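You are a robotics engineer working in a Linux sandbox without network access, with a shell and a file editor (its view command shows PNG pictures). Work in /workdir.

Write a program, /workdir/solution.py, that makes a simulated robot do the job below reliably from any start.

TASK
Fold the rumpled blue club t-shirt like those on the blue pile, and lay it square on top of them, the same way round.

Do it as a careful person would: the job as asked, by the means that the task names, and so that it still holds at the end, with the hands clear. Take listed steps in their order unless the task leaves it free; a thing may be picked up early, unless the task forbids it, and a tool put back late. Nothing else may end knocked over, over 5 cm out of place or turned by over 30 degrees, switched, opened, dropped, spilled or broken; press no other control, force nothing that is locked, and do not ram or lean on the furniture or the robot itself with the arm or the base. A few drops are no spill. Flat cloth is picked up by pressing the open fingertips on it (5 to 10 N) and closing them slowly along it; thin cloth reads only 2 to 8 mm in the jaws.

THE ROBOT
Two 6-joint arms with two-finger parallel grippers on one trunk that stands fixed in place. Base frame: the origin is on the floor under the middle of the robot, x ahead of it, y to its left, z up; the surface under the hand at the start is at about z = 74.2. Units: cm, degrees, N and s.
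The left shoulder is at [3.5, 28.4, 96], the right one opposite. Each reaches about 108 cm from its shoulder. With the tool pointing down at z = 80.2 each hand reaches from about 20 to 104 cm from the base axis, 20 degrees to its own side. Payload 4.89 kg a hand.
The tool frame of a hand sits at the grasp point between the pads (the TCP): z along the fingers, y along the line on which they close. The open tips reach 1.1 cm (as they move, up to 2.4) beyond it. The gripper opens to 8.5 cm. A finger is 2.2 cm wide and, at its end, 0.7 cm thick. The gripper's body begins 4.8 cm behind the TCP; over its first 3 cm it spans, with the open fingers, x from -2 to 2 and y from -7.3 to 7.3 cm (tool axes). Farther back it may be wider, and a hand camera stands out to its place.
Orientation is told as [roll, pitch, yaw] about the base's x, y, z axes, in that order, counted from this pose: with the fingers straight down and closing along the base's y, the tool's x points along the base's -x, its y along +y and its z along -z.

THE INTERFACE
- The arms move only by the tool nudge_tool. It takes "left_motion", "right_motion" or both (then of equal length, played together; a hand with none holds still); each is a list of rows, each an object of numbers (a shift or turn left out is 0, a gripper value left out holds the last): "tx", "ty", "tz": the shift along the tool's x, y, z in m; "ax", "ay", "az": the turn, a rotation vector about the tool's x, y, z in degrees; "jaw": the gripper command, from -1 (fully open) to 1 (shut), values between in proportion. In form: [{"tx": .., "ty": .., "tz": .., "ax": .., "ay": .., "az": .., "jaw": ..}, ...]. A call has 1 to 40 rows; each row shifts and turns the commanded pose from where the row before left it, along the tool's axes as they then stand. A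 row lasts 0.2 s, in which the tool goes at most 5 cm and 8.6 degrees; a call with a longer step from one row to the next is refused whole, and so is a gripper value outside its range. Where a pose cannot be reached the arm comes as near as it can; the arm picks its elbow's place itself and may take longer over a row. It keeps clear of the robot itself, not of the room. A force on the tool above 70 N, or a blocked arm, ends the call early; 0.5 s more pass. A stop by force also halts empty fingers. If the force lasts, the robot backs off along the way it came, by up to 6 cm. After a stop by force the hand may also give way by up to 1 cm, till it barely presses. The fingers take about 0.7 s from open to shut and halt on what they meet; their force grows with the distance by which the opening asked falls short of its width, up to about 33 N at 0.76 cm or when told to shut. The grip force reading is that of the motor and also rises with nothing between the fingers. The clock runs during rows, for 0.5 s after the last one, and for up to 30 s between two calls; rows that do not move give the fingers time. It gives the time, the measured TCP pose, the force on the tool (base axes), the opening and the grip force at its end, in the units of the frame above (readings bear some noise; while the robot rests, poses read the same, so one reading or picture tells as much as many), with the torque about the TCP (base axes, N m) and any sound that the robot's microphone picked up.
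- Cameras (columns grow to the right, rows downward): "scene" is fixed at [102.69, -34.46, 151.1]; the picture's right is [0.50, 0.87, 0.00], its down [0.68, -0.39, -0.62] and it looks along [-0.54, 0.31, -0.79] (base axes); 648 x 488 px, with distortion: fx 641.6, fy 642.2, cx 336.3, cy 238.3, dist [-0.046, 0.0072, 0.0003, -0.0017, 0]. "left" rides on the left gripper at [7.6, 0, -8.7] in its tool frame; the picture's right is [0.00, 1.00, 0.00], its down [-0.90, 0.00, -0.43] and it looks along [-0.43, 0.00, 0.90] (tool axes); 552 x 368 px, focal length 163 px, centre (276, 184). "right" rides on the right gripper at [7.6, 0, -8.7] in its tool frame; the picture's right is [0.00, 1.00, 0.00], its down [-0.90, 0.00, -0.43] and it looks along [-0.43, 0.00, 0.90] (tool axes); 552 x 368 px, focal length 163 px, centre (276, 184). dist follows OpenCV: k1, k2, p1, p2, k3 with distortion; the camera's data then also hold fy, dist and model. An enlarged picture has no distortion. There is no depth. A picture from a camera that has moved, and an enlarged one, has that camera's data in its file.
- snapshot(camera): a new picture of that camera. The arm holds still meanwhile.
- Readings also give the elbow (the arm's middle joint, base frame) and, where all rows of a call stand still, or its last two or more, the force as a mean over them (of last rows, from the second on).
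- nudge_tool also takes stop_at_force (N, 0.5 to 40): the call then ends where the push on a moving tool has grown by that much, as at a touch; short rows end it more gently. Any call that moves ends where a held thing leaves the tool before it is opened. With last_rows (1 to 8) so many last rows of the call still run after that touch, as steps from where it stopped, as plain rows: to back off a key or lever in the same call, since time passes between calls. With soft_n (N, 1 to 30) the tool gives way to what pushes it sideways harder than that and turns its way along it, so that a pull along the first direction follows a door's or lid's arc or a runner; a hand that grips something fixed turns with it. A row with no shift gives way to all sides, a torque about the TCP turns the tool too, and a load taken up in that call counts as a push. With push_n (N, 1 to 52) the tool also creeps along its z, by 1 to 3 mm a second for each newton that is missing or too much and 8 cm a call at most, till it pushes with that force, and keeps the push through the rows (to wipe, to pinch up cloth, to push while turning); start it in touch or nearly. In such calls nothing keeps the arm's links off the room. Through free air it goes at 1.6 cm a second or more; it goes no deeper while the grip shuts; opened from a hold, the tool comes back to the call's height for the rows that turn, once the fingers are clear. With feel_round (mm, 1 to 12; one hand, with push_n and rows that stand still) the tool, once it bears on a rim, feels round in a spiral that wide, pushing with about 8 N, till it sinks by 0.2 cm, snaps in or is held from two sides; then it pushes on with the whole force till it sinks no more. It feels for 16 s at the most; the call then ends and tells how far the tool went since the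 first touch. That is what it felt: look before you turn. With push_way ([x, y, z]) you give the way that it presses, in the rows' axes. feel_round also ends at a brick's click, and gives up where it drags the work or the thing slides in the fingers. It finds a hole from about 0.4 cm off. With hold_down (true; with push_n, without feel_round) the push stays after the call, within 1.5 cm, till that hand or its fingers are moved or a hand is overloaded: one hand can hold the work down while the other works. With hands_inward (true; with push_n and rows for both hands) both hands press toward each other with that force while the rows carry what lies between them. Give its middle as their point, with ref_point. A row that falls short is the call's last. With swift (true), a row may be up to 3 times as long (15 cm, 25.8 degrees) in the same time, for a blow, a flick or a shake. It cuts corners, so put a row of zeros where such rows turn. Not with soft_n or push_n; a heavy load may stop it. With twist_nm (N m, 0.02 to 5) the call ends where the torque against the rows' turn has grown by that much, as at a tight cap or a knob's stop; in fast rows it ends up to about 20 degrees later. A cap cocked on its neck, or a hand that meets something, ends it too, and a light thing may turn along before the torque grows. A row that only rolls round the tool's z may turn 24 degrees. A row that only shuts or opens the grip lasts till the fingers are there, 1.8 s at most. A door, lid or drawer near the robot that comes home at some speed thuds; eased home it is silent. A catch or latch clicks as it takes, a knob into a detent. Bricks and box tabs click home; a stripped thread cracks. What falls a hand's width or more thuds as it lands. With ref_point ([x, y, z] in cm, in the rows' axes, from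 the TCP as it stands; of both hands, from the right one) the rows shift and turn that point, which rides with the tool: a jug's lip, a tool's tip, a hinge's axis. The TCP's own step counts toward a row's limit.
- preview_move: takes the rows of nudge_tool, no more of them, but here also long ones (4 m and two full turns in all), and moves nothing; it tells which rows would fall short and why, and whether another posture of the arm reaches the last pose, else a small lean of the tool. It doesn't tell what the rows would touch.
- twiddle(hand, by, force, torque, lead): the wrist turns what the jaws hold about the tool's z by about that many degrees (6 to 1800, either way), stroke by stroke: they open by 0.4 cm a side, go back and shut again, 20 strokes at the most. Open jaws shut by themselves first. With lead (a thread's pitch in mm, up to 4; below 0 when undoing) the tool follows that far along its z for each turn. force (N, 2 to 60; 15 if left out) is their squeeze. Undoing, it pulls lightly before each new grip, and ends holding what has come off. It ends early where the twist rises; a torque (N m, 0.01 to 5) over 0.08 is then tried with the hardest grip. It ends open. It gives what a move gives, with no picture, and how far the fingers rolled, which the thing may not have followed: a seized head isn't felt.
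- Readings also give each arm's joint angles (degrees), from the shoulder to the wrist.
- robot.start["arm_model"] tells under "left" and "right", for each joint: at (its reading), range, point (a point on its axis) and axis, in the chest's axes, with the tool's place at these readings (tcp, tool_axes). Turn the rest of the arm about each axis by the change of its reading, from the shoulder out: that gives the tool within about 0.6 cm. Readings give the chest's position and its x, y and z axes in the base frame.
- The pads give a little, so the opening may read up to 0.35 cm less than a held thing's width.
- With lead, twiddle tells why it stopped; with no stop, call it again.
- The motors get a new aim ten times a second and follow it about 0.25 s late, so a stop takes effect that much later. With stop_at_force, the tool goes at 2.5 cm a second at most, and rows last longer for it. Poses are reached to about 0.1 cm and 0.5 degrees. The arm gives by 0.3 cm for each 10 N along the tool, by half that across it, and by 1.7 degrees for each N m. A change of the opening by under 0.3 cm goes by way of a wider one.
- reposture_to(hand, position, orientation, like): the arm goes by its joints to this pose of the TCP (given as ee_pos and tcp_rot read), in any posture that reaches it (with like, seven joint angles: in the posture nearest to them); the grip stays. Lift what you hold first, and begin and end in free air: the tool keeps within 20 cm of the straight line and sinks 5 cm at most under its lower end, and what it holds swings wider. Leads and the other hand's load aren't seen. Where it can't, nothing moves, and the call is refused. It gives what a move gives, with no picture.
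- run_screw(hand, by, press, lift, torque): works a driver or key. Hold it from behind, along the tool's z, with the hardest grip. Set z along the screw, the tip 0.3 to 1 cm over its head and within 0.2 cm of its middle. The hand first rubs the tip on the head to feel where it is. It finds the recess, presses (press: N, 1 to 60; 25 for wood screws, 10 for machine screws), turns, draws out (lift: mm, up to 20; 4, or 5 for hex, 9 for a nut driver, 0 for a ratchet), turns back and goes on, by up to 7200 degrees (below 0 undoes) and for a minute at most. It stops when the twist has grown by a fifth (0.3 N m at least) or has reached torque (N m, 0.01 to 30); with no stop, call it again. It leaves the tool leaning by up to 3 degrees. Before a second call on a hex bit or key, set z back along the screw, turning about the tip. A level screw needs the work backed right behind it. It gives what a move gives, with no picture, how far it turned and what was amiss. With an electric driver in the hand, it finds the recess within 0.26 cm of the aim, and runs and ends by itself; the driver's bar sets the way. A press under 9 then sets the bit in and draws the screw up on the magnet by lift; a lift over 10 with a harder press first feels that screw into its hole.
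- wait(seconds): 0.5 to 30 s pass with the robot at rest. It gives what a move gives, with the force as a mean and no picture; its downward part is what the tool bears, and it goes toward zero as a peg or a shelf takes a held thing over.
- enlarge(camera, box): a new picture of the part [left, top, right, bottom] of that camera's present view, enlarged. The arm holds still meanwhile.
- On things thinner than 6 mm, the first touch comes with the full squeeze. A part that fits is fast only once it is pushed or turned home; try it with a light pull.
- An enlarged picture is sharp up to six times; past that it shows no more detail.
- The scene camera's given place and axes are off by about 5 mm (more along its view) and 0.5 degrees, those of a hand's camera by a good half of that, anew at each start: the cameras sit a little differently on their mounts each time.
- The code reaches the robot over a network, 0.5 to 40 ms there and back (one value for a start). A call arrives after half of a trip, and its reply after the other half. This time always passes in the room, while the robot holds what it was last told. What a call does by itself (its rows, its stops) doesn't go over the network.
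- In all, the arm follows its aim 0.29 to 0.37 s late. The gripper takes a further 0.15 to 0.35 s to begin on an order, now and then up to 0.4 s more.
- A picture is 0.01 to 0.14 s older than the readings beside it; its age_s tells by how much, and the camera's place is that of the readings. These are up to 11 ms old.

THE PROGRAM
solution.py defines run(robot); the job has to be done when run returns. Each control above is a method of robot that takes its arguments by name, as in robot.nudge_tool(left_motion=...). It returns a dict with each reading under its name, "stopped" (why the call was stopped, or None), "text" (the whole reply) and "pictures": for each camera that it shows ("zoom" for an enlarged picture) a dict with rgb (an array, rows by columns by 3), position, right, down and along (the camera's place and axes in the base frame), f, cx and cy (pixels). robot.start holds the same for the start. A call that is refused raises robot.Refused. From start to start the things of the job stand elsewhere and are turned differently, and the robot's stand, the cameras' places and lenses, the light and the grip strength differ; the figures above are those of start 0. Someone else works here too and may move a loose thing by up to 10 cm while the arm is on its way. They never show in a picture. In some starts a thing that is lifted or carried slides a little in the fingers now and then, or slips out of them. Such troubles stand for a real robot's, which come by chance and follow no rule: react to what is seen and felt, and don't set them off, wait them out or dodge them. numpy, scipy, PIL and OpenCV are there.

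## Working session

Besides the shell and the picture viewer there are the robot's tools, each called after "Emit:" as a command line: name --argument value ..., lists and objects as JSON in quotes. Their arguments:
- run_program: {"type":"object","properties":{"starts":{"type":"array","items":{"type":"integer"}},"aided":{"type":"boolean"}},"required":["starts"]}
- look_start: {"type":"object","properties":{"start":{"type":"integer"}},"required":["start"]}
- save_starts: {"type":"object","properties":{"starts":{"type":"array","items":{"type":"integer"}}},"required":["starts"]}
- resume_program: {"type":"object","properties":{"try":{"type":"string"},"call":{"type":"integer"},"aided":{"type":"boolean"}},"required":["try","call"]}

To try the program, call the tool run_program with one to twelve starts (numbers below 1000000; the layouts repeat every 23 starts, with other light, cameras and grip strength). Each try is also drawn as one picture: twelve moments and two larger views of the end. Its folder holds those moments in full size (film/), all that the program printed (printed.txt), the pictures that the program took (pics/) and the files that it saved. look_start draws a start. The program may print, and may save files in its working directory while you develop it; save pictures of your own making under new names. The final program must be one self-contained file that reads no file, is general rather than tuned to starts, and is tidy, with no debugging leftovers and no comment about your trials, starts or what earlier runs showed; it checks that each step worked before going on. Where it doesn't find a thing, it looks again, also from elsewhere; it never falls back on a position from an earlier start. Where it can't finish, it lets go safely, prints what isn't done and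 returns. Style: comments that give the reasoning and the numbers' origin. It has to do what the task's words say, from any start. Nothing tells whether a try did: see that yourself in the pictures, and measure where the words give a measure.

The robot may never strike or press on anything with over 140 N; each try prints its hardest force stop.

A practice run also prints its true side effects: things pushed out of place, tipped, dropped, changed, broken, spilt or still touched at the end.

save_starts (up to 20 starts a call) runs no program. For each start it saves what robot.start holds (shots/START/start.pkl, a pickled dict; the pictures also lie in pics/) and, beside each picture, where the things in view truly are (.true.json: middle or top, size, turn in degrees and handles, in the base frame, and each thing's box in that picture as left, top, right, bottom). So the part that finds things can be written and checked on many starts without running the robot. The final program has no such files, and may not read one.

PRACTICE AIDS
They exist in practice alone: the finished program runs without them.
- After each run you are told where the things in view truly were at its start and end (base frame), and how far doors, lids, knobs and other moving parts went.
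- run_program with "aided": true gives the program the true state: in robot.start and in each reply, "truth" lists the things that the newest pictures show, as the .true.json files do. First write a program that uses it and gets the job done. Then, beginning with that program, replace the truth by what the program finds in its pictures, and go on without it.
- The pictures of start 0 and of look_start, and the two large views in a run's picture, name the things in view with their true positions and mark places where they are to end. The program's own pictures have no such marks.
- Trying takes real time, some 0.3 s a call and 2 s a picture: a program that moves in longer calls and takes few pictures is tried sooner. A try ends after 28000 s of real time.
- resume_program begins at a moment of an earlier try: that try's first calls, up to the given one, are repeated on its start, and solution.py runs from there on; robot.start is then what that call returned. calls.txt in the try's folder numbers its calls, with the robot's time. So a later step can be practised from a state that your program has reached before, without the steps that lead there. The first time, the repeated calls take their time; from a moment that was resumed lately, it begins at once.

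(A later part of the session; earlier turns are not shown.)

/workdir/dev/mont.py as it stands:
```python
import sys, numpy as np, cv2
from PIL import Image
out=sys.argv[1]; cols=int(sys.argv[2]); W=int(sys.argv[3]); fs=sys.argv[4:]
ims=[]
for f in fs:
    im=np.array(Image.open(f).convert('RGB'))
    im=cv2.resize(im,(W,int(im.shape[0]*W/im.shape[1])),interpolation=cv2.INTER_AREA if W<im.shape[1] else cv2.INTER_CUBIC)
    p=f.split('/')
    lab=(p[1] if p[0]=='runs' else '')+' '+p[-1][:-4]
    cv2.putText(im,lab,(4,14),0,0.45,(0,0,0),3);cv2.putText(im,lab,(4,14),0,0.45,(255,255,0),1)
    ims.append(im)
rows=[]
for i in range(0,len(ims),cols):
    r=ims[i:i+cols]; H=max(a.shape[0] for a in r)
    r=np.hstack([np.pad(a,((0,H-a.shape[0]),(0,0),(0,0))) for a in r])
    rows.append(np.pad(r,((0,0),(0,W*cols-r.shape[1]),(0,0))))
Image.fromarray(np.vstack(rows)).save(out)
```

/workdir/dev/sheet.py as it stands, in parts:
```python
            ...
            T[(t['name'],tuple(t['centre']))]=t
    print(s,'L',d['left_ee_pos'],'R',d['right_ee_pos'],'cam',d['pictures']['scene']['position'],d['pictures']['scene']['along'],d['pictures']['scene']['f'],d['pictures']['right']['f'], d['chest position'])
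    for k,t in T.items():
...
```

View /workdir/dev/m.png

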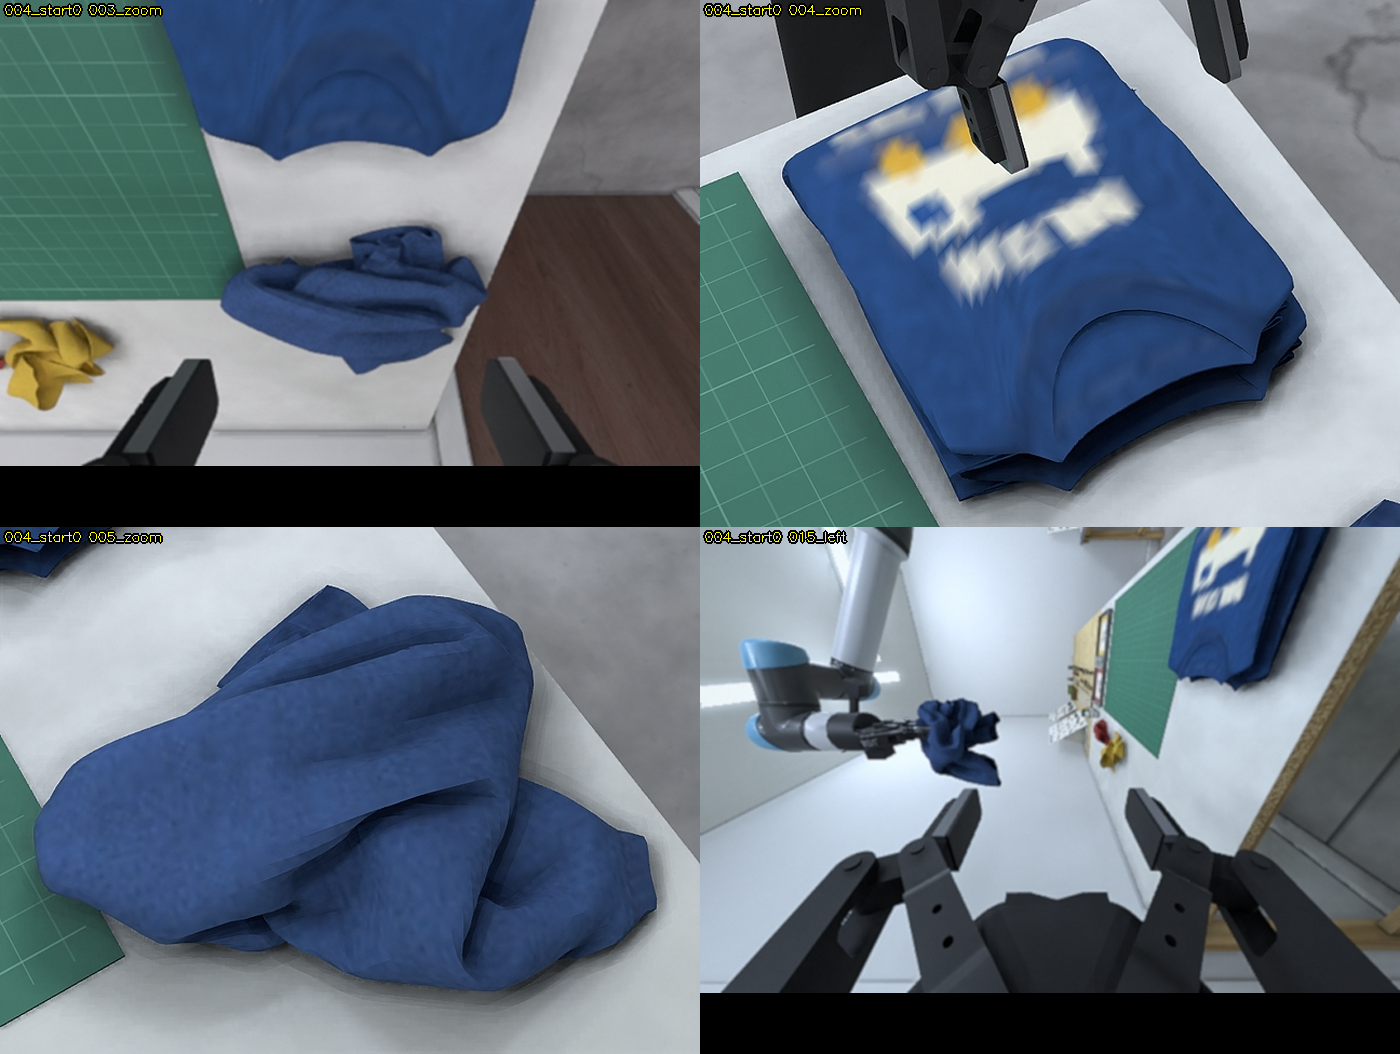

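```bash
cd /workdir/runs/004_start0; grep -E '^(go|right_(ee|tcp|wrist_f|grip|grasp)|time)' printed.txt | cut -c1-200; which gcc g++ cc clang tcc rustc go as ld; python3 -m pip list 2>/dev/null; lscpu | grep -E 'Model name|Flags' | cut -c1-600
```

```text
go {'right': ([58, -11, 95], [0, -25, 0]), 'left': ([60, 25, 110], [0, 0, 0])} real 1.3 pics []
time_s: 2.6
right_ee_pos: [57.91, -10.97, 94.99]
right_tcp_rot: [0.0, -24.6, -0.2]
right_wrist_force: [-0.2, 0.4, 0.3]
right_grip_width: 8.5
right_grasp_force: 0.0
go {'right': ([77, -10, 95], [0, 0, 0])} real 0.9 pics []
time_s: 5.3
right_ee_pos: [77.02, -10.09, 95.23]
right_tcp_rot: [-0.2, -0.4, 0.2]
right_wrist_force: [0.3, 0.1, -0.1]
right_grip_width: 8.5
right_grasp_force: 0.2
go {'right': ([77, -10, 77], [0, 0, 0])} real 6.3 pics []
time_s: 8.0
right_ee_pos: [76.96, -9.82, 76.97]
right_tcp_rot: [0.0, 0.0, 0.1]
right_wrist_force: [-0.4, -0.6, 3.4]
right_grip_width: 8.5
right_grasp_force: 0.8
go {'right': ([77, -10, 77], [0, 0, 0])} real 73.7 pics []
time_s: 13.2
right_ee_pos: [77.12, -9.85, 77.7]
right_tcp_rot: [0.5, -0.2, 0.2]
right_wrist_force: [-1.2, 3.2, 13.8]
right_grip_width: 1.42
right_grasp_force: 32.6
go {'right': ([70, -15, 125], [0, 0, 0])} real 43.3 pics []
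time_s: 16.8
right_ee_pos: [69.97, -14.8, 124.32]
right_tcp_rot: [-0.4, 0.1, -0.4]
right_wrist_force: [0.7, -0.5, -1.2]
right_grip_width: 1.35
right_grasp_force: 29.9
go {'left': ([65, 15, 100], [-90, 0, 0])} real 44.1 pics []
time_s: 21.4
right_ee_pos: [69.96, -14.75, 124.37]
right_tcp_rot: [-0.4, 0.0, -0.4]
right_wrist_force: [-0.2, 0.0, -0.6]
right_grip_width: 1.35
right_grasp_force: 30.6which: no gcc in (/usr/local/sbin:/usr/local/bin:/usr/sbin:/usr/bin:/sbin:/bin)
which: no g++ in (/usr/local/sbin:/usr/local/bin:/usr/sbin:/usr/bin:/sbin:/bin)
which: no cc in (/usr/local/sbin:/usr/local/bin:/usr/sbin:/usr/bin:/sbin:/bin)
which: no clang in (/usr/local/sbin:/usr/local/bin:/usr/sbin:/usr/bin:/sbin:/bin)
which: no tcc in (/usr/local/sbin:/usr/local/bin:/usr/sbin:/usr/bin:/sbin:/bin)
which: no rustc in (/usr/local/sbin:/usr/local/bin:/usr/sbin:/usr/bin:/sbin:/bin)
which: no go in (/usr/local/sbin:/usr/local/bin:/usr/sbin:/usr/bin:/sbin:/bin)
which: no as in (/usr/local/sbin:/usr/local/bin:/usr/sbin:/usr/bin:/sbin:/bin)
which: no ld in (/usr/local/sbin:/usr/local/bin:/usr/sbin:/usr/bin:/sbin:/bin)
bash: lscpu: command not found
```

```bash
cd /workdir; cat > dev/vis.py <<'E'
import json, numpy as np, cv2
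from PIL import Image
def load(p):
    p=p[:-4] if p.endswith('.png') else p
    d=json.load(open(p+'.json')); d={k:(np.array(v) if isinstance(v,list) else v) for k,v in d.items()}
    d['rgb']=np.array(Image.open(p+'.png').convert('RGB')); return d
def project(c,P):
    P=np.asarray(P,float)-c['position']
    z=P@c['along']; z=np.where(z>0.5,z,np.nan); x=P@c['right']/z; y=P@c['down']/z
    if 'dist' in c:
        k1,k2,p1,p2,k3=c['dist']; r2=x*x+y*y; g=1+r2*(k1+r2*(k2+r2*k3))
        x,y=x*g+2*p1*x*y+p2*(r2+2*x*x),y*g+p1*(r2+2*y*y)+2*p2*x*y
    return np.stack([c['cx']+c['f']*x,c['cy']+c.get('fy',c['f'])*y],-1)
def top(c,x0,x1,y0,y1,z=74.2,s=8,grid=True):
    # picture: up = +x, left = +y
    X,Y=np.meshgrid(x1-(np.arange(int((x1-x0)*s))+.5)/s,y1-(np.arange(int((y1-y0)*s))+.5)/s,indexing='ij')
    uv=np.nan_to_num(project(c,np.stack([X,Y,np.full_like(X,z)],-1)),nan=-99).astype(np.float32)
    im=cv2.remap(c['rgb'],uv[...,0]-.5,uv[...,1]-.5,cv2.INTER_CUBIC)
    if grid:
        for x in range(int(np.ceil(x0/10))*10,int(x1)+1,10):
            r=int((x1-x)*s); cv2.putText(im,str(x),(2,r+4),0,.4,(255,255,0),1)
            for y in range(int(np.ceil(y0/10))*10,int(y1)+1,10):
                cv2.drawMarker(im,(int((y1-y)*s),r),(255,0,0),cv2.MARKER_CROSS,7)
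        for y in range(int(np.ceil(y0/10))*10,int(y1)+1,10):
            cv2.putText(im,str(y),(int((y1-y)*s)-10,im.shape[0]-4),0,.4,(255,255,0),1)
    return im
E
python3 -c "
import sys; sys.path.insert(0,'dev')
from vis import *
a=top(load('shots/0/pics/000_right'),25,125,-115,15,s=7)
b=top(load('shots/0/pics/000_scene'),25,125,-60,15,s=7)
Image.fromarray(np.hstack([a,b])).save('dev/m.png')
"
```

```text
(no output)
```

View /workdir/dev/m.png

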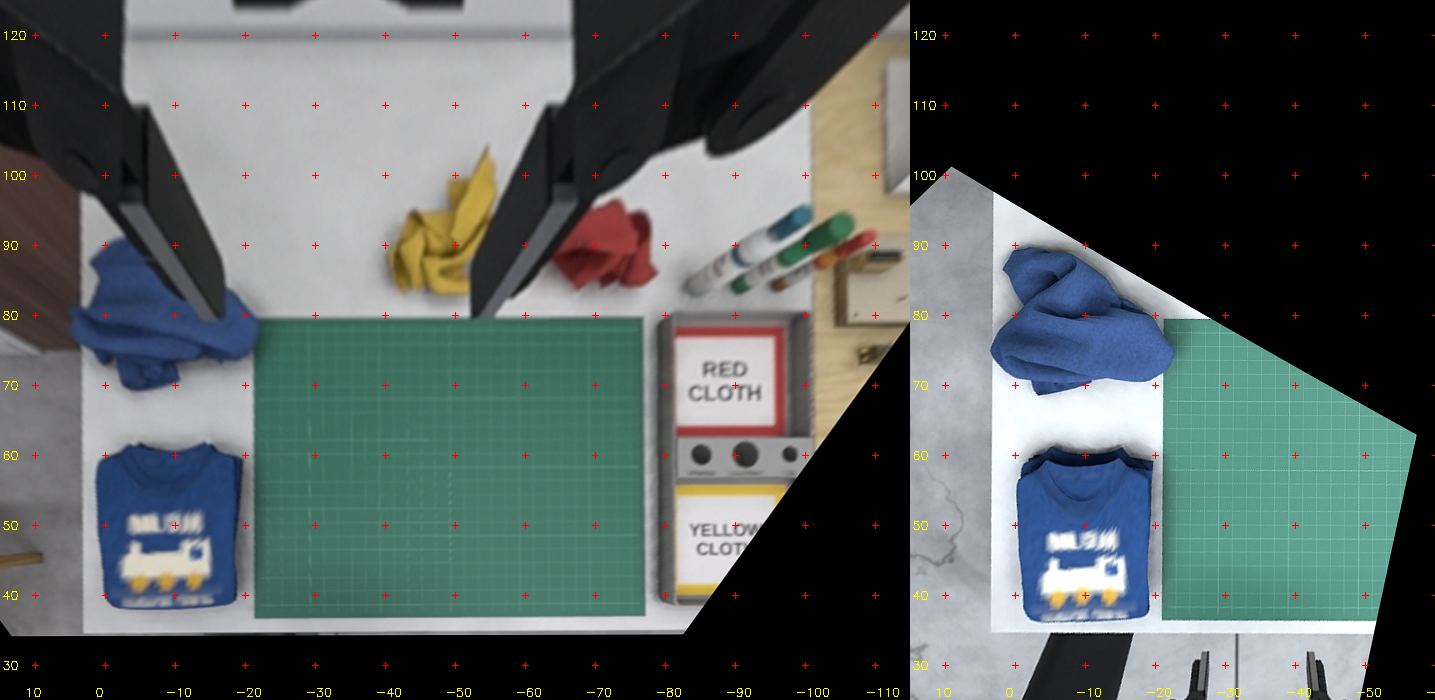

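```bash
cd /workdir; cat > dev/reach.py <<'E'
import json, numpy as np, cv2
from PIL import Image
L={}
for s in range(23):
    p=None
    for c in ['scene','right','left']:
        for t in json.load(open(f'shots/{s}/pics/000_{c}.true.json'))['things']:
            if t['name'].startswith('folded') and t['centre'][2]>77: p=t
    if p is None: p={'centre':[40,-1.3],'yaw':-89}
    yaw=np.radians(p['yaw']+89); R=np.array([[np.cos(yaw),np.sin(yaw)],[-np.sin(yaw),np.cos(yaw)]])
    f=lambda q:R@(np.array(q)-p['centre'][:2])+[13,10.1]
    L.setdefault((tuple(f([0,0]).round()),round(np.degrees(yaw))),[f([6,42]),f([6,-42]),f([0,0]),[]])[3].append(s)
ims=[]
for k,(l,r,b,ss) in sorted(L.items(),key=lambda kv:(kv[0][1],kv[0][0][1],kv[0][0][0])):
    print(k,ss,l.round(),r.round())
    S=2.2; im=np.full((330,380,3),255,np.uint8)
    P=lambda u,v:(int((90-v)*S),int((80-u)*S))
    cv2.rectangle(im,P(-2.5,24.6),P(80,-82),(225,225,225),-1)
    cv2.rectangle(im,P(0,0),P(42.6,-55.7),(150,210,170),-1)
    cv2.rectangle(im,P(1.5,19.5),P(24.5,.6),(60,90,190),-1)
    cv2.rectangle(im,P(46,-19),P(60,-35),(220,200,0),-1)
    cv2.rectangle(im,P(47,-42),P(59,-57),(220,0,0),-1)
    for q,c in ((l,(255,0,255)),(r,(0,0,0))):
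        cv2.circle(im,P(*q),5,c,-1)
        cv2.circle(im,P(*q),int(91*S),c,2); cv2.circle(im,P(*q),int(104*S),c,1)
    cv2.line(im,P(*l),P(*r),(90,90,90),2)
    cv2.putText(im,str(ss),(4,322),0,.6,(255,0,0),2); im[0]=0; im[:,0]=0
    ims.append(im)
while len(ims)%4: ims.append(ims[0]*0)
Image.fromarray(np.vstack([np.hstack(ims[i:i+4]) for i in range(0,len(ims),4)])).save('dev/m.png')
E
python3 dev/reach.py | sed 's/np.float64//g'
```

```text
(((-37.0), (-9.0)), 0) [13] [-31.  33.] [-31. -51.]
(((-32.0), (6.0)), 0) [10, 11] [-26.  48.] [-26. -36.]
(((-27.0), (11.0)), 0) [7, 16, 18] [-21.  53.] [-21. -31.]
(((-37.0), (21.0)), 0) [0] [-31.  63.] [-31. -21.]
(((-42.0), (36.0)), 0) [2] [-36.  78.] [-36.  -6.]
(((-37.0), (36.0)), 0) [6] [-31.  78.] [-31.  -6.]
(((-37.0), (41.0)), 0) [4, 22] [-31.  83.] [-31.  -1.]
(((-32.0), (36.0)), 45) [19] [ 2. 62.] [-57.   2.]
(((-32.0), (41.0)), 45) [14] [ 2. 67.] [-57.   7.]
(((-37.0), (46.0)), 45) [9, 15, 17] [-3. 72.] [-62.  12.]
(((-32.0), (46.0)), 45) [5, 21] [ 2. 72.] [-57.  12.]
(((-27.0), (46.0)), 45) [3, 8, 20] [ 7. 72.] [-52.  12.]
(((-22.0), (46.0)), 45) [1, 12] [12. 72.] [-47.  12.]
```

View /workdir/dev/m.png

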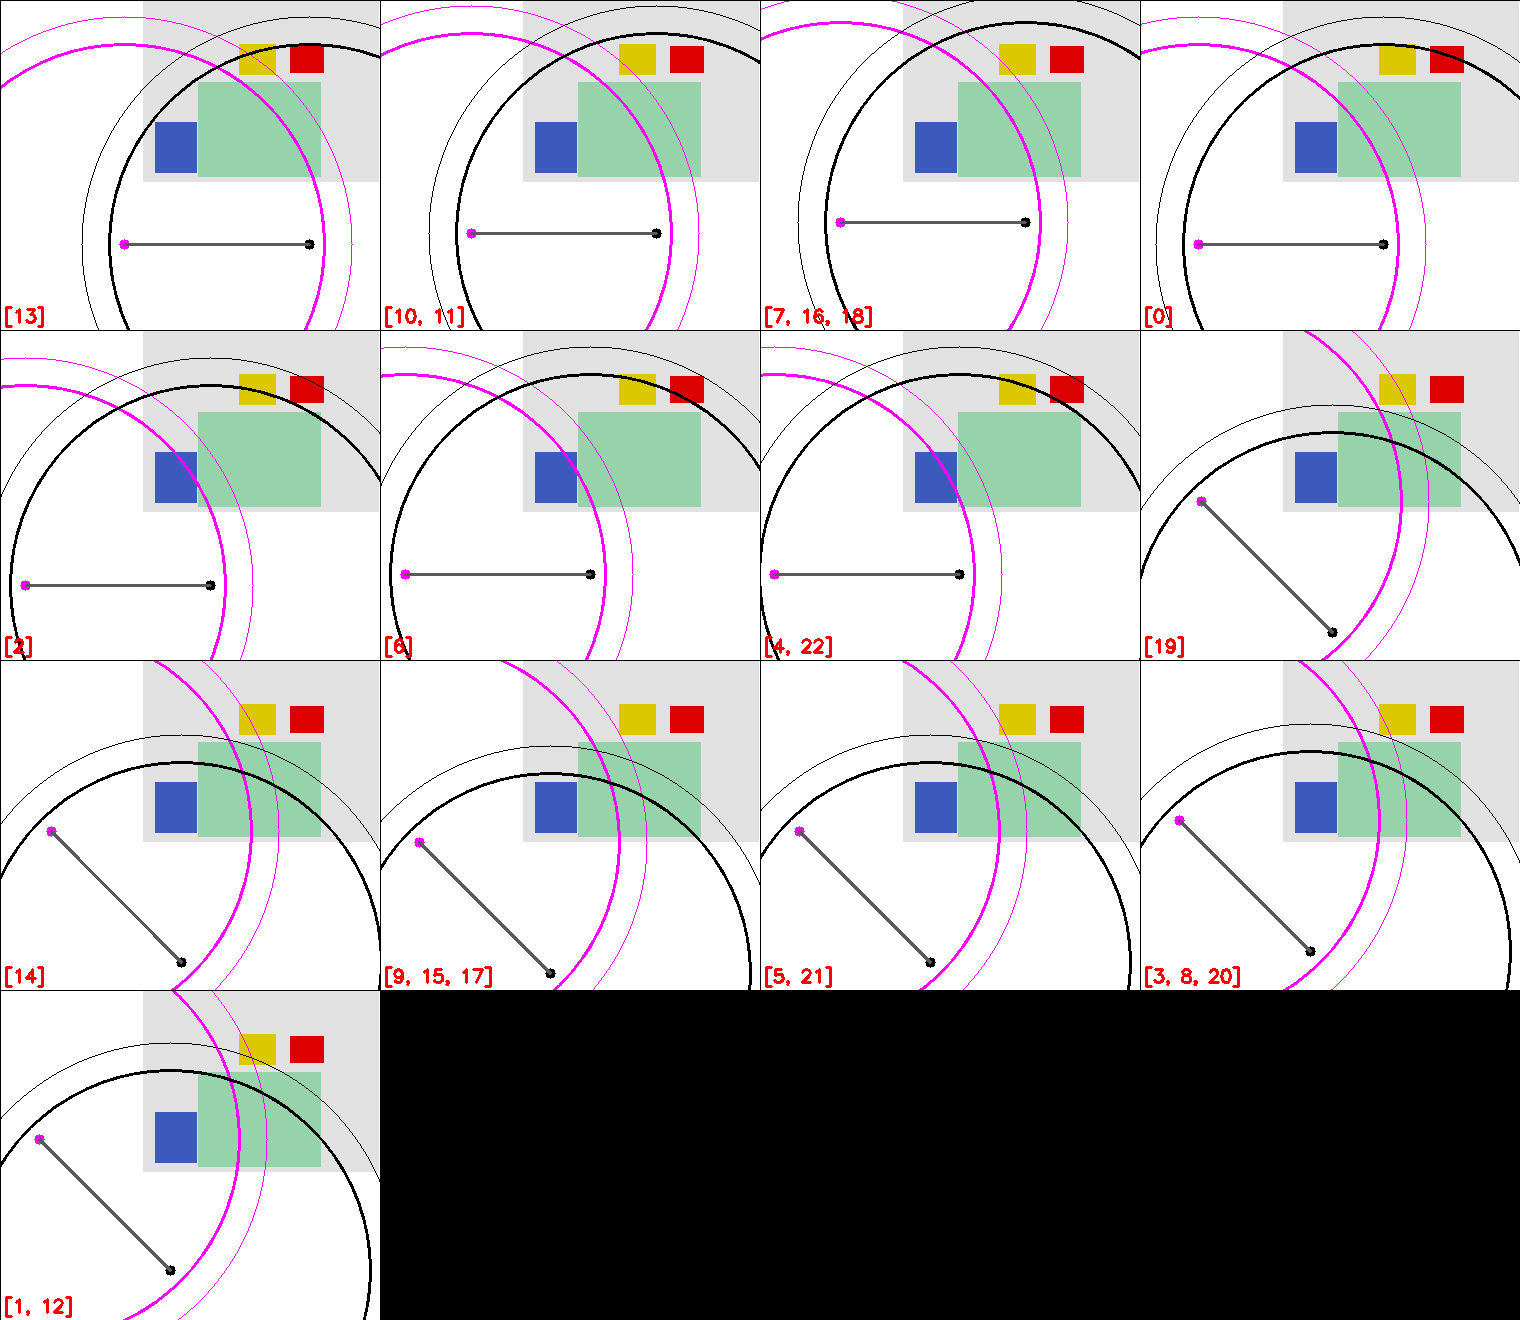

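```bash
cd /workdir; cat > dev/lib.py <<'E'
import time, os, re
import numpy as np
from scipy.spatial.transform import Rotation as Rot

R0 = np.diag([-1.0, 1.0, -1.0])
def rot(rpy): return Rot.from_euler('xyz', rpy, degrees=True).as_matrix() @ R0
def V(*a): return np.array(a, float)
def jaw(w): return float(np.clip(1 - 2 * w / 8.5, -1, 1))
def tip(w): return 2.4 - (5.668 - np.sqrt(5.7**2 - (w / 2 - .6)**2))
def look_rot(z, xhint):
    z = np.array(z, float); z /= np.linalg.norm(z)
    x = np.array(xhint, float); x -= z * (x @ z); x /= np.linalg.norm(x)
    return np.stack([x, np.cross(z, x), z], 1)
def start_no():
    m = re.search(r'start(\d+)', os.getcwd()); return int(m.group(1)) if m else -1

class Arms:
    def __init__(s, robot):
        s.robot = robot; s.r = robot.start; s.t0 = time.time()
        s.cmd = {h: s.pose(h) for h in ('left', 'right')}
        s.w = {h: (0 if s.r[h+'_grasp_force'] > 5 else s.r[h+'_grip_width']) for h in ('left', 'right')}
    def pose(s, h):
        return np.array(s.r[h+'_ee_pos'], float), rot(s.r[h+'_tcp_rot'])
    def log(s, tag):
        r = s.r
        print(f"[{r['time_s']:6.1f} real {time.time()-s.t0:6.0f}] {tag} stop={r['stopped']}", ' | '.join(
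            f"{h[0]} {r[h+'_ee_pos']} {r[h+'_tcp_rot']} F{r[h+'_wrist_force']} w{r[h+'_grip_width']} g{r[h+'_grasp_force']}" for h in ('left', 'right')), flush=True)
    def go(s, *legs, tag='', step=4.0, turn=8.0, **kw):
        """each leg: dict(left=(p,R,w), right=(p,R,w), n=rows or step=cm per row); None keeps"""
        hands = [h for h in ('left', 'right') if any(h in l for l in legs)]
        rows = {h: [] for h in hands}
        for l in legs:
            tg = {}; n = l.get('n', 1)
            for h in hands:
                t = tuple(l.get(h, ())) + (None,) * 3
                p0, Q0 = s.cmd[h]
                p = p0 if t[0] is None else np.array(t[0], float)
                Q = Q0 if t[1] is None else (rot(t[1]) if np.ndim(t[1]) == 1 else t[1])
                w = s.w[h] if t[2] is None else t[2]
                rv = Rot.from_matrix(Q0.T @ Q).as_rotvec()
                n = max(n, int(np.ceil(np.linalg.norm(p - p0) / l.get('step', step) - 1e-6)), int(np.ceil(np.degrees(np.linalg.norm(rv)) / l.get('turn', turn) - 1e-6)))
                tg[h] = p, Q, w, rv
            for h, (p, Q, w, rv) in tg.items():
                p0, R = s.cmd[h]
                for i in range(n):
                    t = R.T @ (p - p0) / n / 100; a = np.degrees(rv) / n
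                    row = dict(tx=t[0], ty=t[1], tz=t[2], ax=a[0], ay=a[1], az=a[2])
                    if w != s.w[h]: row['jaw'] = jaw(s.w[h] + (w - s.w[h]) * (i + 1) / n)
                    rows[h].append({k: round(float(v), 6) for k, v in row.items()})
                    R = R @ Rot.from_rotvec(rv / n).as_matrix()
                s.cmd[h] = p, Q; s.w[h] = w
        N = len(rows[hands[0]])
        for i in range(0, N, 40):
            s.r = s.robot.nudge_tool(**{h + '_motion': rows[h][i:i+40] for h in hands}, **kw)
            s.log(f'{tag} n={N}')
            if s.r['stopped']: break
        if s.r['stopped'] or 'push_n' in kw:
            for h in hands: s.cmd[h] = s.pose(h)
        for h in hands:
            e = s.pose(h)[0] - s.cmd[h][0]
            if np.linalg.norm(e) > .5: print('    off', h, e.round(2))
        return s.r
    def snap(s, cam, box=None):
        r = s.robot.snapshot(camera=cam) if box is None else s.robot.enlarge(camera=cam, box=[int(b) for b in box])
        s.truth = r.get('truth')
        return list(r['pictures'].values())[0]
def truth(r, name):
    return [t for t in r if name in t['name']]
E
cat > solution.py <<'E'
import sys; sys.path.insert(0,'/workdir/dev')
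from lib import *
def run(robot):
    print('clock', time.strftime('%H:%M:%S'))
    A = Arms(robot); s = start_no()
    t = truth(robot.start['truth'], 'club')[0]; c = V(*t['centre']); K = np.array(t['corners'])
    k = {7:0, 10:1, 11:2, 18:3}[s]
    A.go(dict(right=([c[0]-2, c[1], 92], [0,0,0], 4), left=([55, 40, 108], [0,0,0])), tag='over')
    A.snap('right', [146, 30, 406, 230])
    if s == 7:
        for yaw in (60, 120, -60, -120):
            d = V(np.cos(np.radians(yaw)), np.sin(np.radians(yaw)), 0)
            A.go(dict(right=(c - 12*d + [0,0,9], [0,-10,yaw], 8.5)), tag='view')
            A.snap('right', [126, 30, 426, 230])
        A.go(dict(right=([c[0]-2, c[1], 92], [0,0,0], 4)))
    d = K[k] - c; d[2] = 0; d /= np.linalg.norm(d)
    p = K[k] - 2.0*d
    yaw = (np.degrees(np.arctan2(d[1], d[0])) + 90) % 180 - 90
    A.go(dict(right=([p[0], p[1], 86], [0,0,yaw], 4)), tag='above')
    A.snap('right')
    A.go(dict(right=([p[0], p[1], 78],)), dict(right=([p[0], p[1], 76.7],), n=2), tag='down')
    A.go(dict(right=(None, None, 0)), tag='shut')
    A.snap('right')
    A.go(dict(right=([p[0], p[1], 95],)), dict(right=([62, -15, 130], [0,0,0]), left=([62, 22, 108], [-70,0,0])), tag='lift')
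    A.snap('left'); A.snap('left', [100, 60, 460, 300]); A.snap('right'); A.snap('scene'); print(A.truth)
    print('clock', time.strftime('%H:%M:%S'))
E
```

```text
(no output)
```

Emit:
run_program --starts '[7,10,11,18]' --aided true

```text
start 7: the program ran to its end; ended at 31 s after 21 calls; force stops 0; side effects: club tee is still touched; picture: runs/005_start7/film.png
truly, at the start (base frame, cm): blue club t-shirt middle [67.7, -8.4, 76.3]; yellow polishing cloth middle [79.4, -38.7, 75.7]; folded blue t-shirt middle [40.0, -1.3, 77.1], turned -89.0 degrees; folded blue t-shirt middle [41.0, -0.9, 75.0], turned -91.0 degrees; red polishing cloth middle [77.8, -58.0, 76.1]
truly, at the end (base frame, cm): blue club t-shirt middle [65.0, -15.1, 113.5]; folded blue t-shirt middle [40.0, -1.3, 77.1], turned -89.0 degrees
clock 17:23:26
[   2.1 real      1] over n=7 stop=None l [54.83, 40.03, 107.98] [-0.2, -0.1, 0.0] F[0.2, 0.0, 0.3] w8.52 g0.1 | r [65.74, -8.42, 92.01] [0.1, 0.3, 0.0] F[-0.5, -0.7, -0.5] w3.98 g0.0
[   4.4 real      3] view n=8 stop=None l [54.87, 40.01, 107.95] [0.0, 0.0, 0.0] F[0.6, 0.5, 0.4] w8.52 g0.0 | r [61.68, -18.81, 85.36] [-0.1, -9.9, 60.0] F[-0.7, -0.1, 0.3] w8.45 g0.0
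[   6.8 real      5] view n=8 stop=None l [54.87, 40.02, 107.95] [0.0, 0.0, 0.0] F[0.1, 0.1, -0.2] w8.52 g0.1 | r [73.69, -18.87, 85.28] [0.2, -10.1, 119.8] F[0.5, -0.3, 0.6] w8.54 g0.1
[  12.1 real      8] view n=23 stop=None l [54.87, 40.02, 107.95] [0.0, 0.0, 0.0] F[-0.3, -0.3, -0.5] w8.52 g0.1 | r [61.78, 1.95, 85.22] [0.3, -10.1, -60.1] F[-0.1, 0.6, -0.2] w8.54 g0.0
[  14.4 real     10] view n=8 stop=None l [54.88, 40.01, 107.95] [0.0, 0.0, 0.0] F[-0.2, 0.1, 0.0] w8.52 g0.1 | r [73.76, 1.89, 85.32] [0.0, -10.2, -120.3] F[-0.7, -0.2, 0.6] w8.54 g0.3
[  18.4 real     13]  n=16 stop=None l [54.88, 40.01, 107.95] [0.0, 0.0, 0.0] F[0.3, -0.6, 0.5] w8.52 g0.0 | r [65.77, -8.47, 92.09] [-0.1, -0.1, 0.1] F[0.4, 0.3, 1.0] w4.06 g0.0
[  19.7 real     14] above n=3 stop=None l [54.87, 40.02, 107.95] [0.0, 0.0, 0.0] F[0.2, 0.2, 0.0] w8.52 g0.1 | r [59.82, -5.44, 86.01] [-0.3, -0.1, -21.2] F[-1.2, -0.1, 0.2] w4.06 g0.1
[  21.3 real     21] down n=4 stop=None l [54.87, 40.02, 107.95] [0.0, 0.0, 0.0] F[-0.3, 0.8, -0.3] w8.52 g0.1 | r [59.82, -5.37, 76.83] [-0.1, -0.1, -21.1] F[-0.1, -0.4, 3.6] w4.06 g0.5
[  27.0 real     61] shut n=1 stop=None l [54.87, 40.02, 107.95] [0.0, 0.0, 0.0] F[-0.2, 0.1, -0.4] w8.52 g0.1 | r [59.84, -5.37, 76.85] [-0.2, -0.3, -21.1] F[-0.2, 0.0, 2.6] w0.43 g10.0
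[  30.7 real     89] lift n=15 stop=None l [61.89, 22.04, 108.02] [-69.8, -0.1, 0.2] F[0.2, -0.7, 0.5] w8.52 g0.2 | r [62.01, -15.04, 129.91] [0.2, 0.1, -0.4] F[0.2, 0.1, -0.4] w0.39 g8.7
[{'name': 'blue club t-shirt', 'centre': [65.1, -15.1, 113.5], 'corners': [[58.5, -9.2, 107.8], [61.0, -25.7, 113.0], [72.5, -19.6, 92.5], [69.8, -9.7, 99.9]], 'top_z': 129.1}, {'name': 'folded blue t-shirt', 'centre': [40.0, -1.3, 77.1], 'size': [18.9, 22.9, 2.1], 'yaw': -89.0, 'tilt': 0, 'foot_top_z': [76.1, 78.2]}]
clock 17:25:00

start 10: the program ran to its end; ended at 13 s after 12 calls; force stops 0; side effects: club tee is still touched; picture: runs/005_start10/film.png
truly, at the start (base frame, cm): blue club t-shirt middle [74.1, -2.8, 76.2]; folded blue t-shirt middle [45.0, 3.7, 77.1], turned -89.0 degrees; folded blue t-shirt middle [46.0, 4.1, 75.0], turned -91.0 degrees; yellow polishing cloth middle [84.4, -33.7, 75.7]
truly, at the end (base frame, cm): blue club t-shirt middle [64.6, -15.2, 112.3]; folded blue t-shirt middle [45.0, 3.7, 77.1], turned -89.0 degrees; folded blue t-shirt middle [46.0, 4.1, 75.0], turned -91.0 degrees
clock 17:23:30
[   2.2 real      1] over n=7 stop=None l [55.1, 39.89, 107.99] [-0.1, 0.0, 0.0] F[0.2, -0.9, 0.5] w8.53 g0.1 | r [72.01, -2.7, 92.01] [0.2, 0.1, 0.0] F[0.5, 0.5, -0.7] w3.95 g0.1
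[   4.9 real      3] above n=10 stop=None l [55.07, 39.92, 108.03] [0.0, 0.0, 0.0] F[-0.7, 0.4, -1.3] w8.53 g0.0 | r [71.82, -14.26, 85.95] [0.1, 0.0, 78.4] F[-0.7, 0.0, -0.3] w3.95 g0.0
[   6.3 real     10] down n=4 stop=None l [55.08, 39.91, 108.03] [0.0, 0.0, 0.0] F[0.6, 0.1, -0.5] w8.53 g0.1 | r [71.86, -14.2, 76.84] [0.2, 0.0, 78.2] F[0.3, -0.8, 3.5] w3.95 g0.1
[   9.6 real     37] shut n=1 stop=None l [55.06, 39.91, 108.04] [0.0, 0.0, 0.0] F[0.4, -0.5, -0.2] w8.53 g0.1 | r [71.87, -14.25, 76.97] [0.0, -0.4, 78.3] F[-0.4, -0.3, 6.2] w0.51 g40.2
[  13.2 real     69] lift n=15 stop=None l [62.12, 21.9, 108.01] [-69.9, -0.1, -0.1] F[0.5, -0.2, -0.8] w8.53 g0.1 | r [61.96, -15.13, 130.02] [0.1, 0.0, 0.1] F[0.1, 0.3, -1.3] w0.49 g39.7
[{'name': 'blue club t-shirt', 'centre': [64.6, -15.2, 112.3], 'corners': [[59.5, -6.4, 110.8], [60.9, -22.8, 100.6], [73.6, -19.5, 102.5], [63.6, -5.2, 107.4]], 'top_z': 129.2}, {'name': 'folded blue t-shirt', 'centre': [45.0, 3.7, 77.1], 'size': [18.9, 22.9, 2.1], 'yaw': -89.0, 'tilt': 0, 'foot_top_z': [76.1, 78.2]}, {'name': 'folded blue t-shirt', 'centre': [46.0, 4.1, 75.0], 'size': [18.9, 22.9, 2.1], 'yaw': -91.0, 'tilt': 0, 'foot_top_z': [73.8, 76.2]}]
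clock 17:24:43

start 11: the program ran to its end; ended at 11 s after 12 calls; force stops 0; side effects: club tee is still touched; picture: runs/005_start11/film.png
truly, at the start (base frame, cm): blue club t-shirt middle [75.2, -1.1, 76.2]; folded blue t-shirt middle [45.0, 3.7, 77.1], turned -89.0 degrees; folded blue t-shirt middle [46.0, 4.1, 75.0], turned -91.0 degrees
truly, at the end (base frame, cm): blue club t-shirt middle [76.9, 1.1, 78.3]; folded blue t-shirt middle [45.0, 3.7, 77.1], turned -89.0 degrees; folded blue t-shirt middle [46.0, 4.1, 75.0], turned -91.0 degrees; yellow polishing cloth middle [84.4, -33.7, 75.7]
clock 17:23:30
[   3.1 real      2] over n=8 stop=None l [55.07, 39.97, 107.92] [0.0, 0.0, 0.0] F[0.3, -0.9, 0.7] w8.54 g0.1 | r [73.21, -1.13, 92.16] [-0.1, 0.0, -0.1] F[0.3, 0.4, -0.1] w4.01 g0.0
[   6.1 real      4] above n=7 stop=None l [55.06, 39.97, 107.92] [0.0, 0.0, 0.0] F[0.1, 0.3, -0.3] w8.54 g0.1 | r [82.5, 7.51, 85.99] [0.0, 0.2, 49.6] F[-1.1, -0.8, 0.1] w4.01 g0.1
[   7.6 real     11] down n=4 stop=None l [55.06, 39.98, 107.92] [0.0, 0.0, 0.0] F[0.1, 0.4, 0.0] w8.54 g0.1 | r [82.4, 7.36, 76.77] [-0.1, 0.1, 49.6] F[-1.2, -0.1, 4.1] w4.02 g0.7
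[   9.0 real     21] shut n=1 stop=None l [55.05, 39.98, 107.93] [0.0, 0.0, 0.0] F[0.0, -0.9, 0.6] w8.54 g0.0 | r [82.51, 7.34, 76.98] [-0.3, 0.0, 49.6] F[0.6, -0.6, 5.5] w0.26 g22.1
[  10.7 real     33] lift n=17 stop=None l [55.06, 39.98, 107.92] [0.0, 0.0, 0.0] F[0.0, -0.2, -0.3] w8.54 g0.1 | r [82.25, 7.28, 90.08] [-0.3, -0.3, 49.5] F[-0.1, 1.0, -0.8] w0.23 g21.5
    off left [-6.94 17.98 -0.08]
    off right [ 20.25  22.28 -39.92]
[{'name': 'blue club t-shirt', 'centre': [76.9, 1.1, 78.3], 'corners': [[72.9, -10.6, 75.7], [78.4, -12.1, 75.6], [83.7, 11.0, 86.8], [71.9, 11.9, 76.9]], 'top_z': 88.5}, {'name': 'folded blue t-shirt', 'centre': [45.0, 3.7, 77.1], 'size': [18.9, 22.9, 2.1], 'yaw': -89.0, 'tilt': 0, 'foot_top_z': [76.1, 78.2]}, {'name': 'folded blue t-shirt', 'centre': [46.0, 4.1, 75.0], 'size': [18.9, 22.9, 2.1], 'yaw': -91.0, 'tilt': 0, 'foot_top_z': [73.8, 76.2]}, {'name': 'yellow polishing cloth', 'centre': [84.4, -33.7, 75.7], 'corners': [[77.2, -36.8, 75.5], [94.2, -40.4, 75.6], [94.2, -34.3, 74.1], [79.0, -26.1, 75.9]], 'top_z': 79.9}]
clock 17:24:09

start 18: the program ran to its end; ended at 14 s after 12 calls; force stops 0; side effects: club tee is still touched; picture: runs/005_start18/film.png
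truly, at the start (base frame, cm): blue club t-shirt middle [70.8, -5.1, 76.2]; folded blue t-shirt middle [40.0, -1.3, 77.1], turned -89.0 degrees; yellow polishing cloth middle [79.4, -38.6, 75.7]; folded blue t-shirt middle [41.0, -0.8, 75.0], turned -91.0 degrees; red polishing cloth middle [77.8, -57.9, 76.1]
truly, at the end (base frame, cm): blue club t-shirt middle [64.8, -15.5, 113.5]; folded blue t-shirt middle [40.0, -1.3, 77.1], turned -89.0 degrees
clock 17:23:27
[   3.4 real      2] over n=9 stop=None l [55.0, 39.91, 107.89] [0.0, 0.0, 0.1] F[0.2, 0.2, 0.2] w8.49 g0.0 | r [68.9, -5.44, 91.95] [0.0, 0.0, -0.1] F[0.0, 0.1, -0.6] w4.0 g0.0
[   5.9 real      4] above n=9 stop=None l [55.0, 39.91, 107.89] [0.0, 0.0, 0.1] F[-1.0, 0.4, 0.7] w8.49 g0.0 | r [67.37, 4.37, 85.95] [0.1, 0.2, -69.7] F[0.8, -0.2, -0.6] w4.0 g0.0
[   7.3 real     12] down n=4 stop=None l [55.0, 39.9, 107.9] [0.0, 0.0, 0.1] F[0.0, 0.8, -0.9] w8.49 g0.1 | r [67.48, 4.34, 77.02] [0.1, 0.1, -69.6] F[0.5, -2.4, 7.2] w4.05 g0.7
[   9.6 real     33] shut n=1 stop=None l [54.98, 39.9, 107.9] [0.0, 0.0, 0.1] F[0.5, 0.0, 0.0] w8.49 g0.1 | r [67.46, 4.39, 77.16] [0.1, -0.1, -69.8] F[-1.7, 0.7, 9.9] w0.67 g20.0
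[  13.5 real     63] lift n=16 stop=None l [62.09, 21.99, 108.06] [-69.7, -0.1, -0.1] F[-0.5, 0.7, 0.2] w8.49 g0.0 | r [62.02, -15.09, 130.05] [-0.2, 0.0, -0.2] F[-0.6, 0.4, -0.2] w0.56 g17.5
[{'name': 'blue club t-shirt', 'centre': [64.8, -15.5, 113.5], 'corners': [[55.3, -17.4, 105.7], [63.6, -25.0, 111.0], [72.8, -14.8, 98.7], [62.0, -5.9, 102.5]], 'top_z': 130.0}, {'name': 'folded blue t-shirt', 'centre': [40.0, -1.3, 77.1], 'size': [18.9, 22.9, 2.1], 'yaw': -89.0, 'tilt': 0, 'foot_top_z': [76.1, 78.2]}]
clock 17:24:33
```

```bash
cd /workdir/runs; ls; grep clock */printed.txt
```

```text
002_start1
004_start0
005_start10
005_start11
005_start18
005_start7
005_start10/printed.txt:clock 17:23:30
005_start10/printed.txt:clock 17:24:43
005_start11/printed.txt:clock 17:23:30
005_start11/printed.txt:clock 17:24:09
005_start18/printed.txt:clock 17:23:27
005_start18/printed.txt:clock 17:24:33
005_start7/printed.txt:clock 17:23:26
005_start7/printed.txt:clock 17:25:00
```

```bash
cd /workdir; ls runs/005_start7/pics/*.png runs/005_start10/pics/*.png | xargs -n30 echo; d=runs/005_start7/pics; python3 dev/mont.py dev/m.png 2 800 $(ls $d/*zoom.png | head -5) $(ls $d/*right.png | sed -n 3p)
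```

```text
runs/005_start10/pics/000_left.png runs/005_start10/pics/000_right.png runs/005_start10/pics/000_scene.png runs/005_start10/pics/002_zoom.png runs/005_start10/pics/004_right.png runs/005_start10/pics/008_right.png runs/005_start10/pics/011_left.png runs/005_start10/pics/012_zoom.png runs/005_start10/pics/013_right.png runs/005_start10/pics/014_scene.png runs/005_start7/pics/000_left.png runs/005_start7/pics/000_right.png runs/005_start7/pics/000_scene.png runs/005_start7/pics/002_zoom.png runs/005_start7/pics/004_zoom.png runs/005_start7/pics/007_zoom.png runs/005_start7/pics/010_zoom.png runs/005_start7/pics/012_zoom.png runs/005_start7/pics/016_right.png runs/005_start7/pics/020_right.png runs/005_start7/pics/022_left.png runs/005_start7/pics/023_zoom.png runs/005_start7/pics/024_right.png runs/005_start7/pics/025_scene.png
```

View /workdir/dev/m.png

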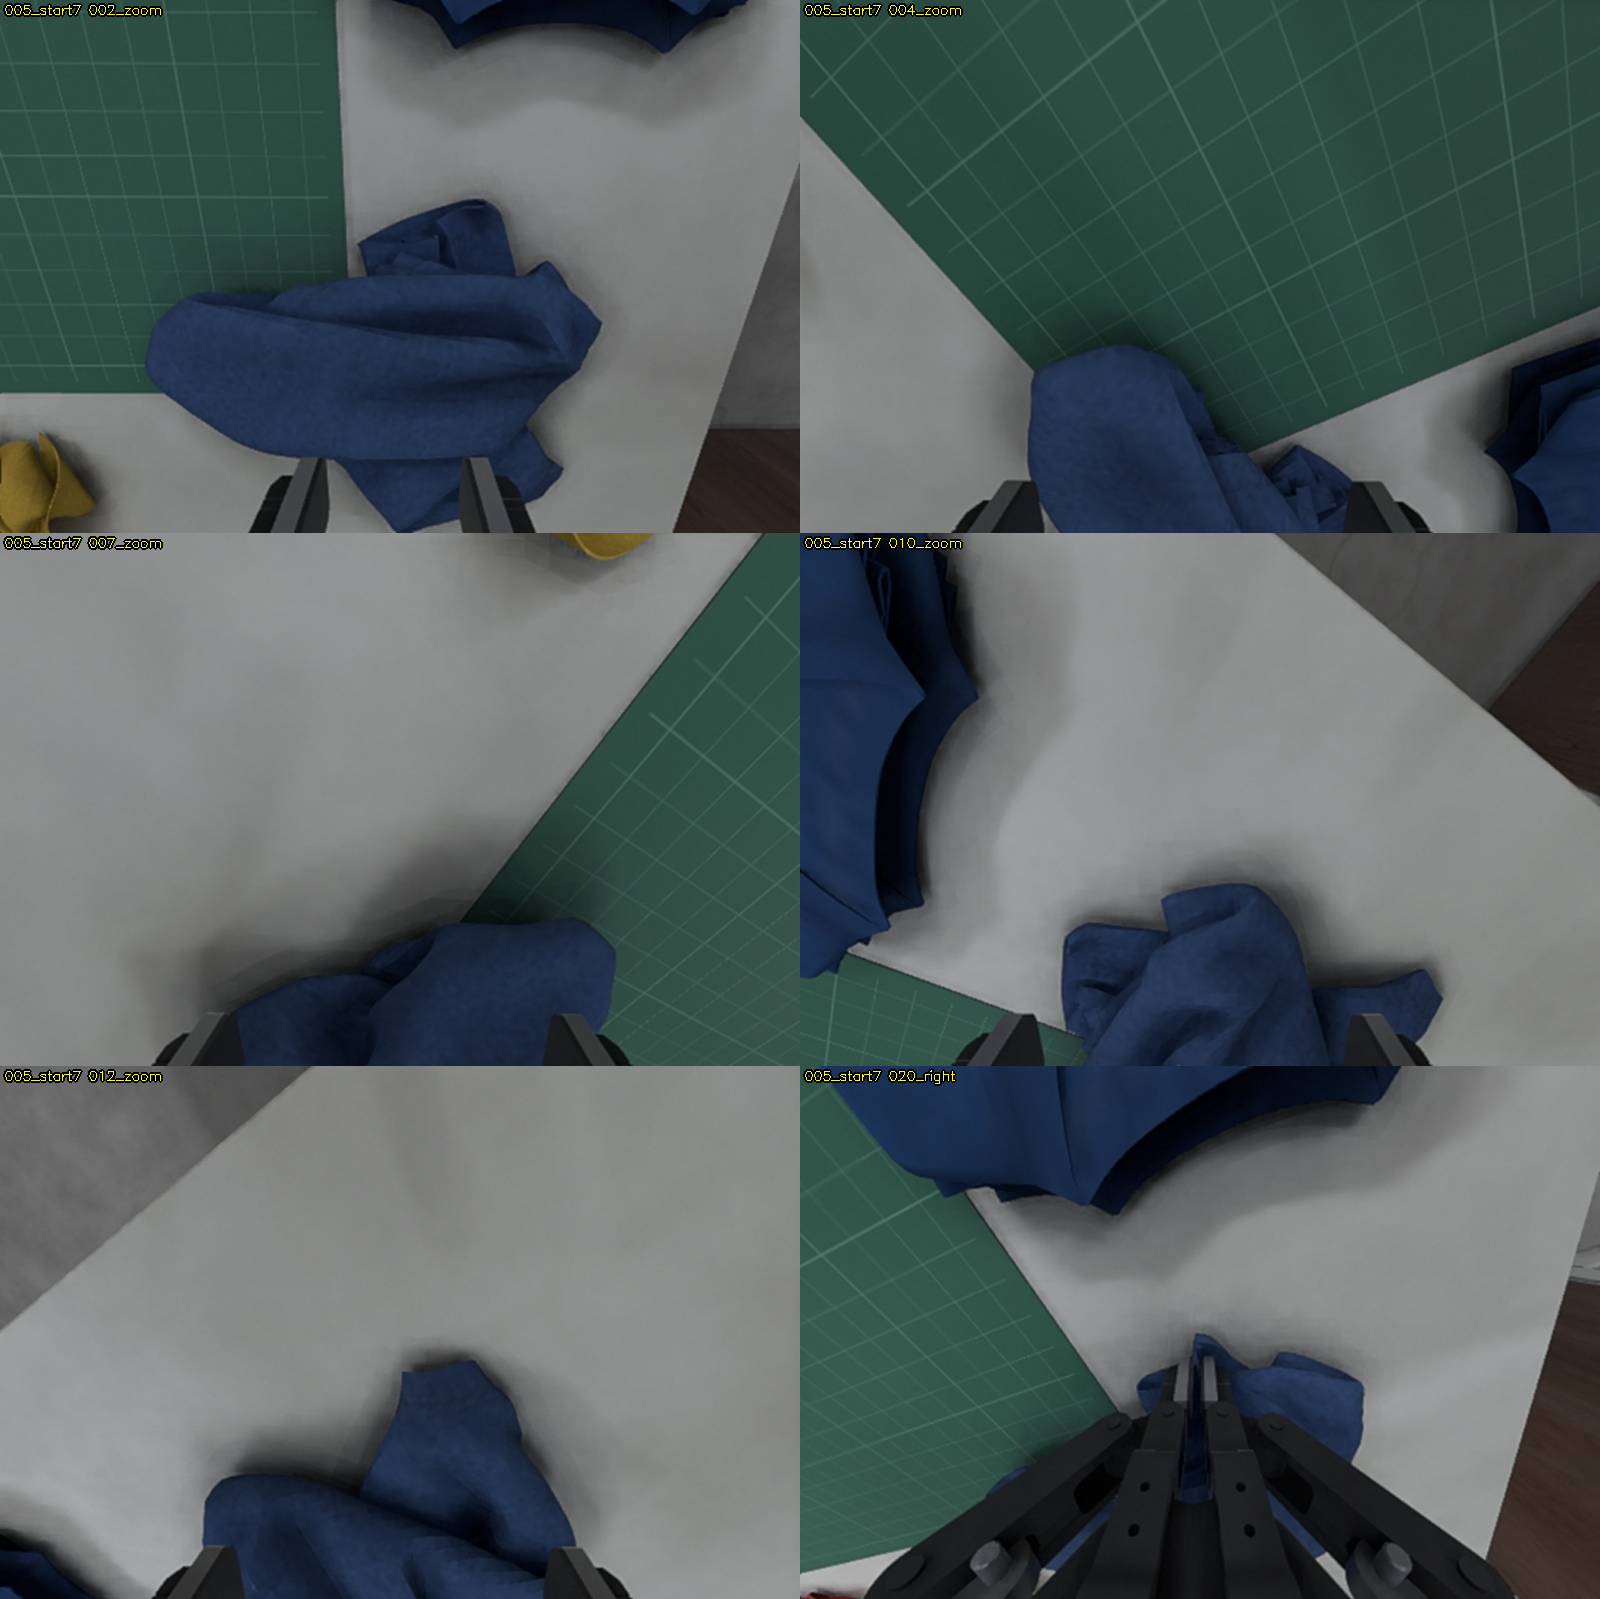

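```bash
cd /workdir; f=""; for s in 7 10 18; do d=runs/005_start$s/pics; f="$f $(ls $d/*zoom.png | tail -1) $(ls $d/*scene.png | tail -1) $(ls $d/*right.png | tail -1)"; done; python3 dev/mont.py dev/m.png 3 520 $f
```

```text
(no output)
```

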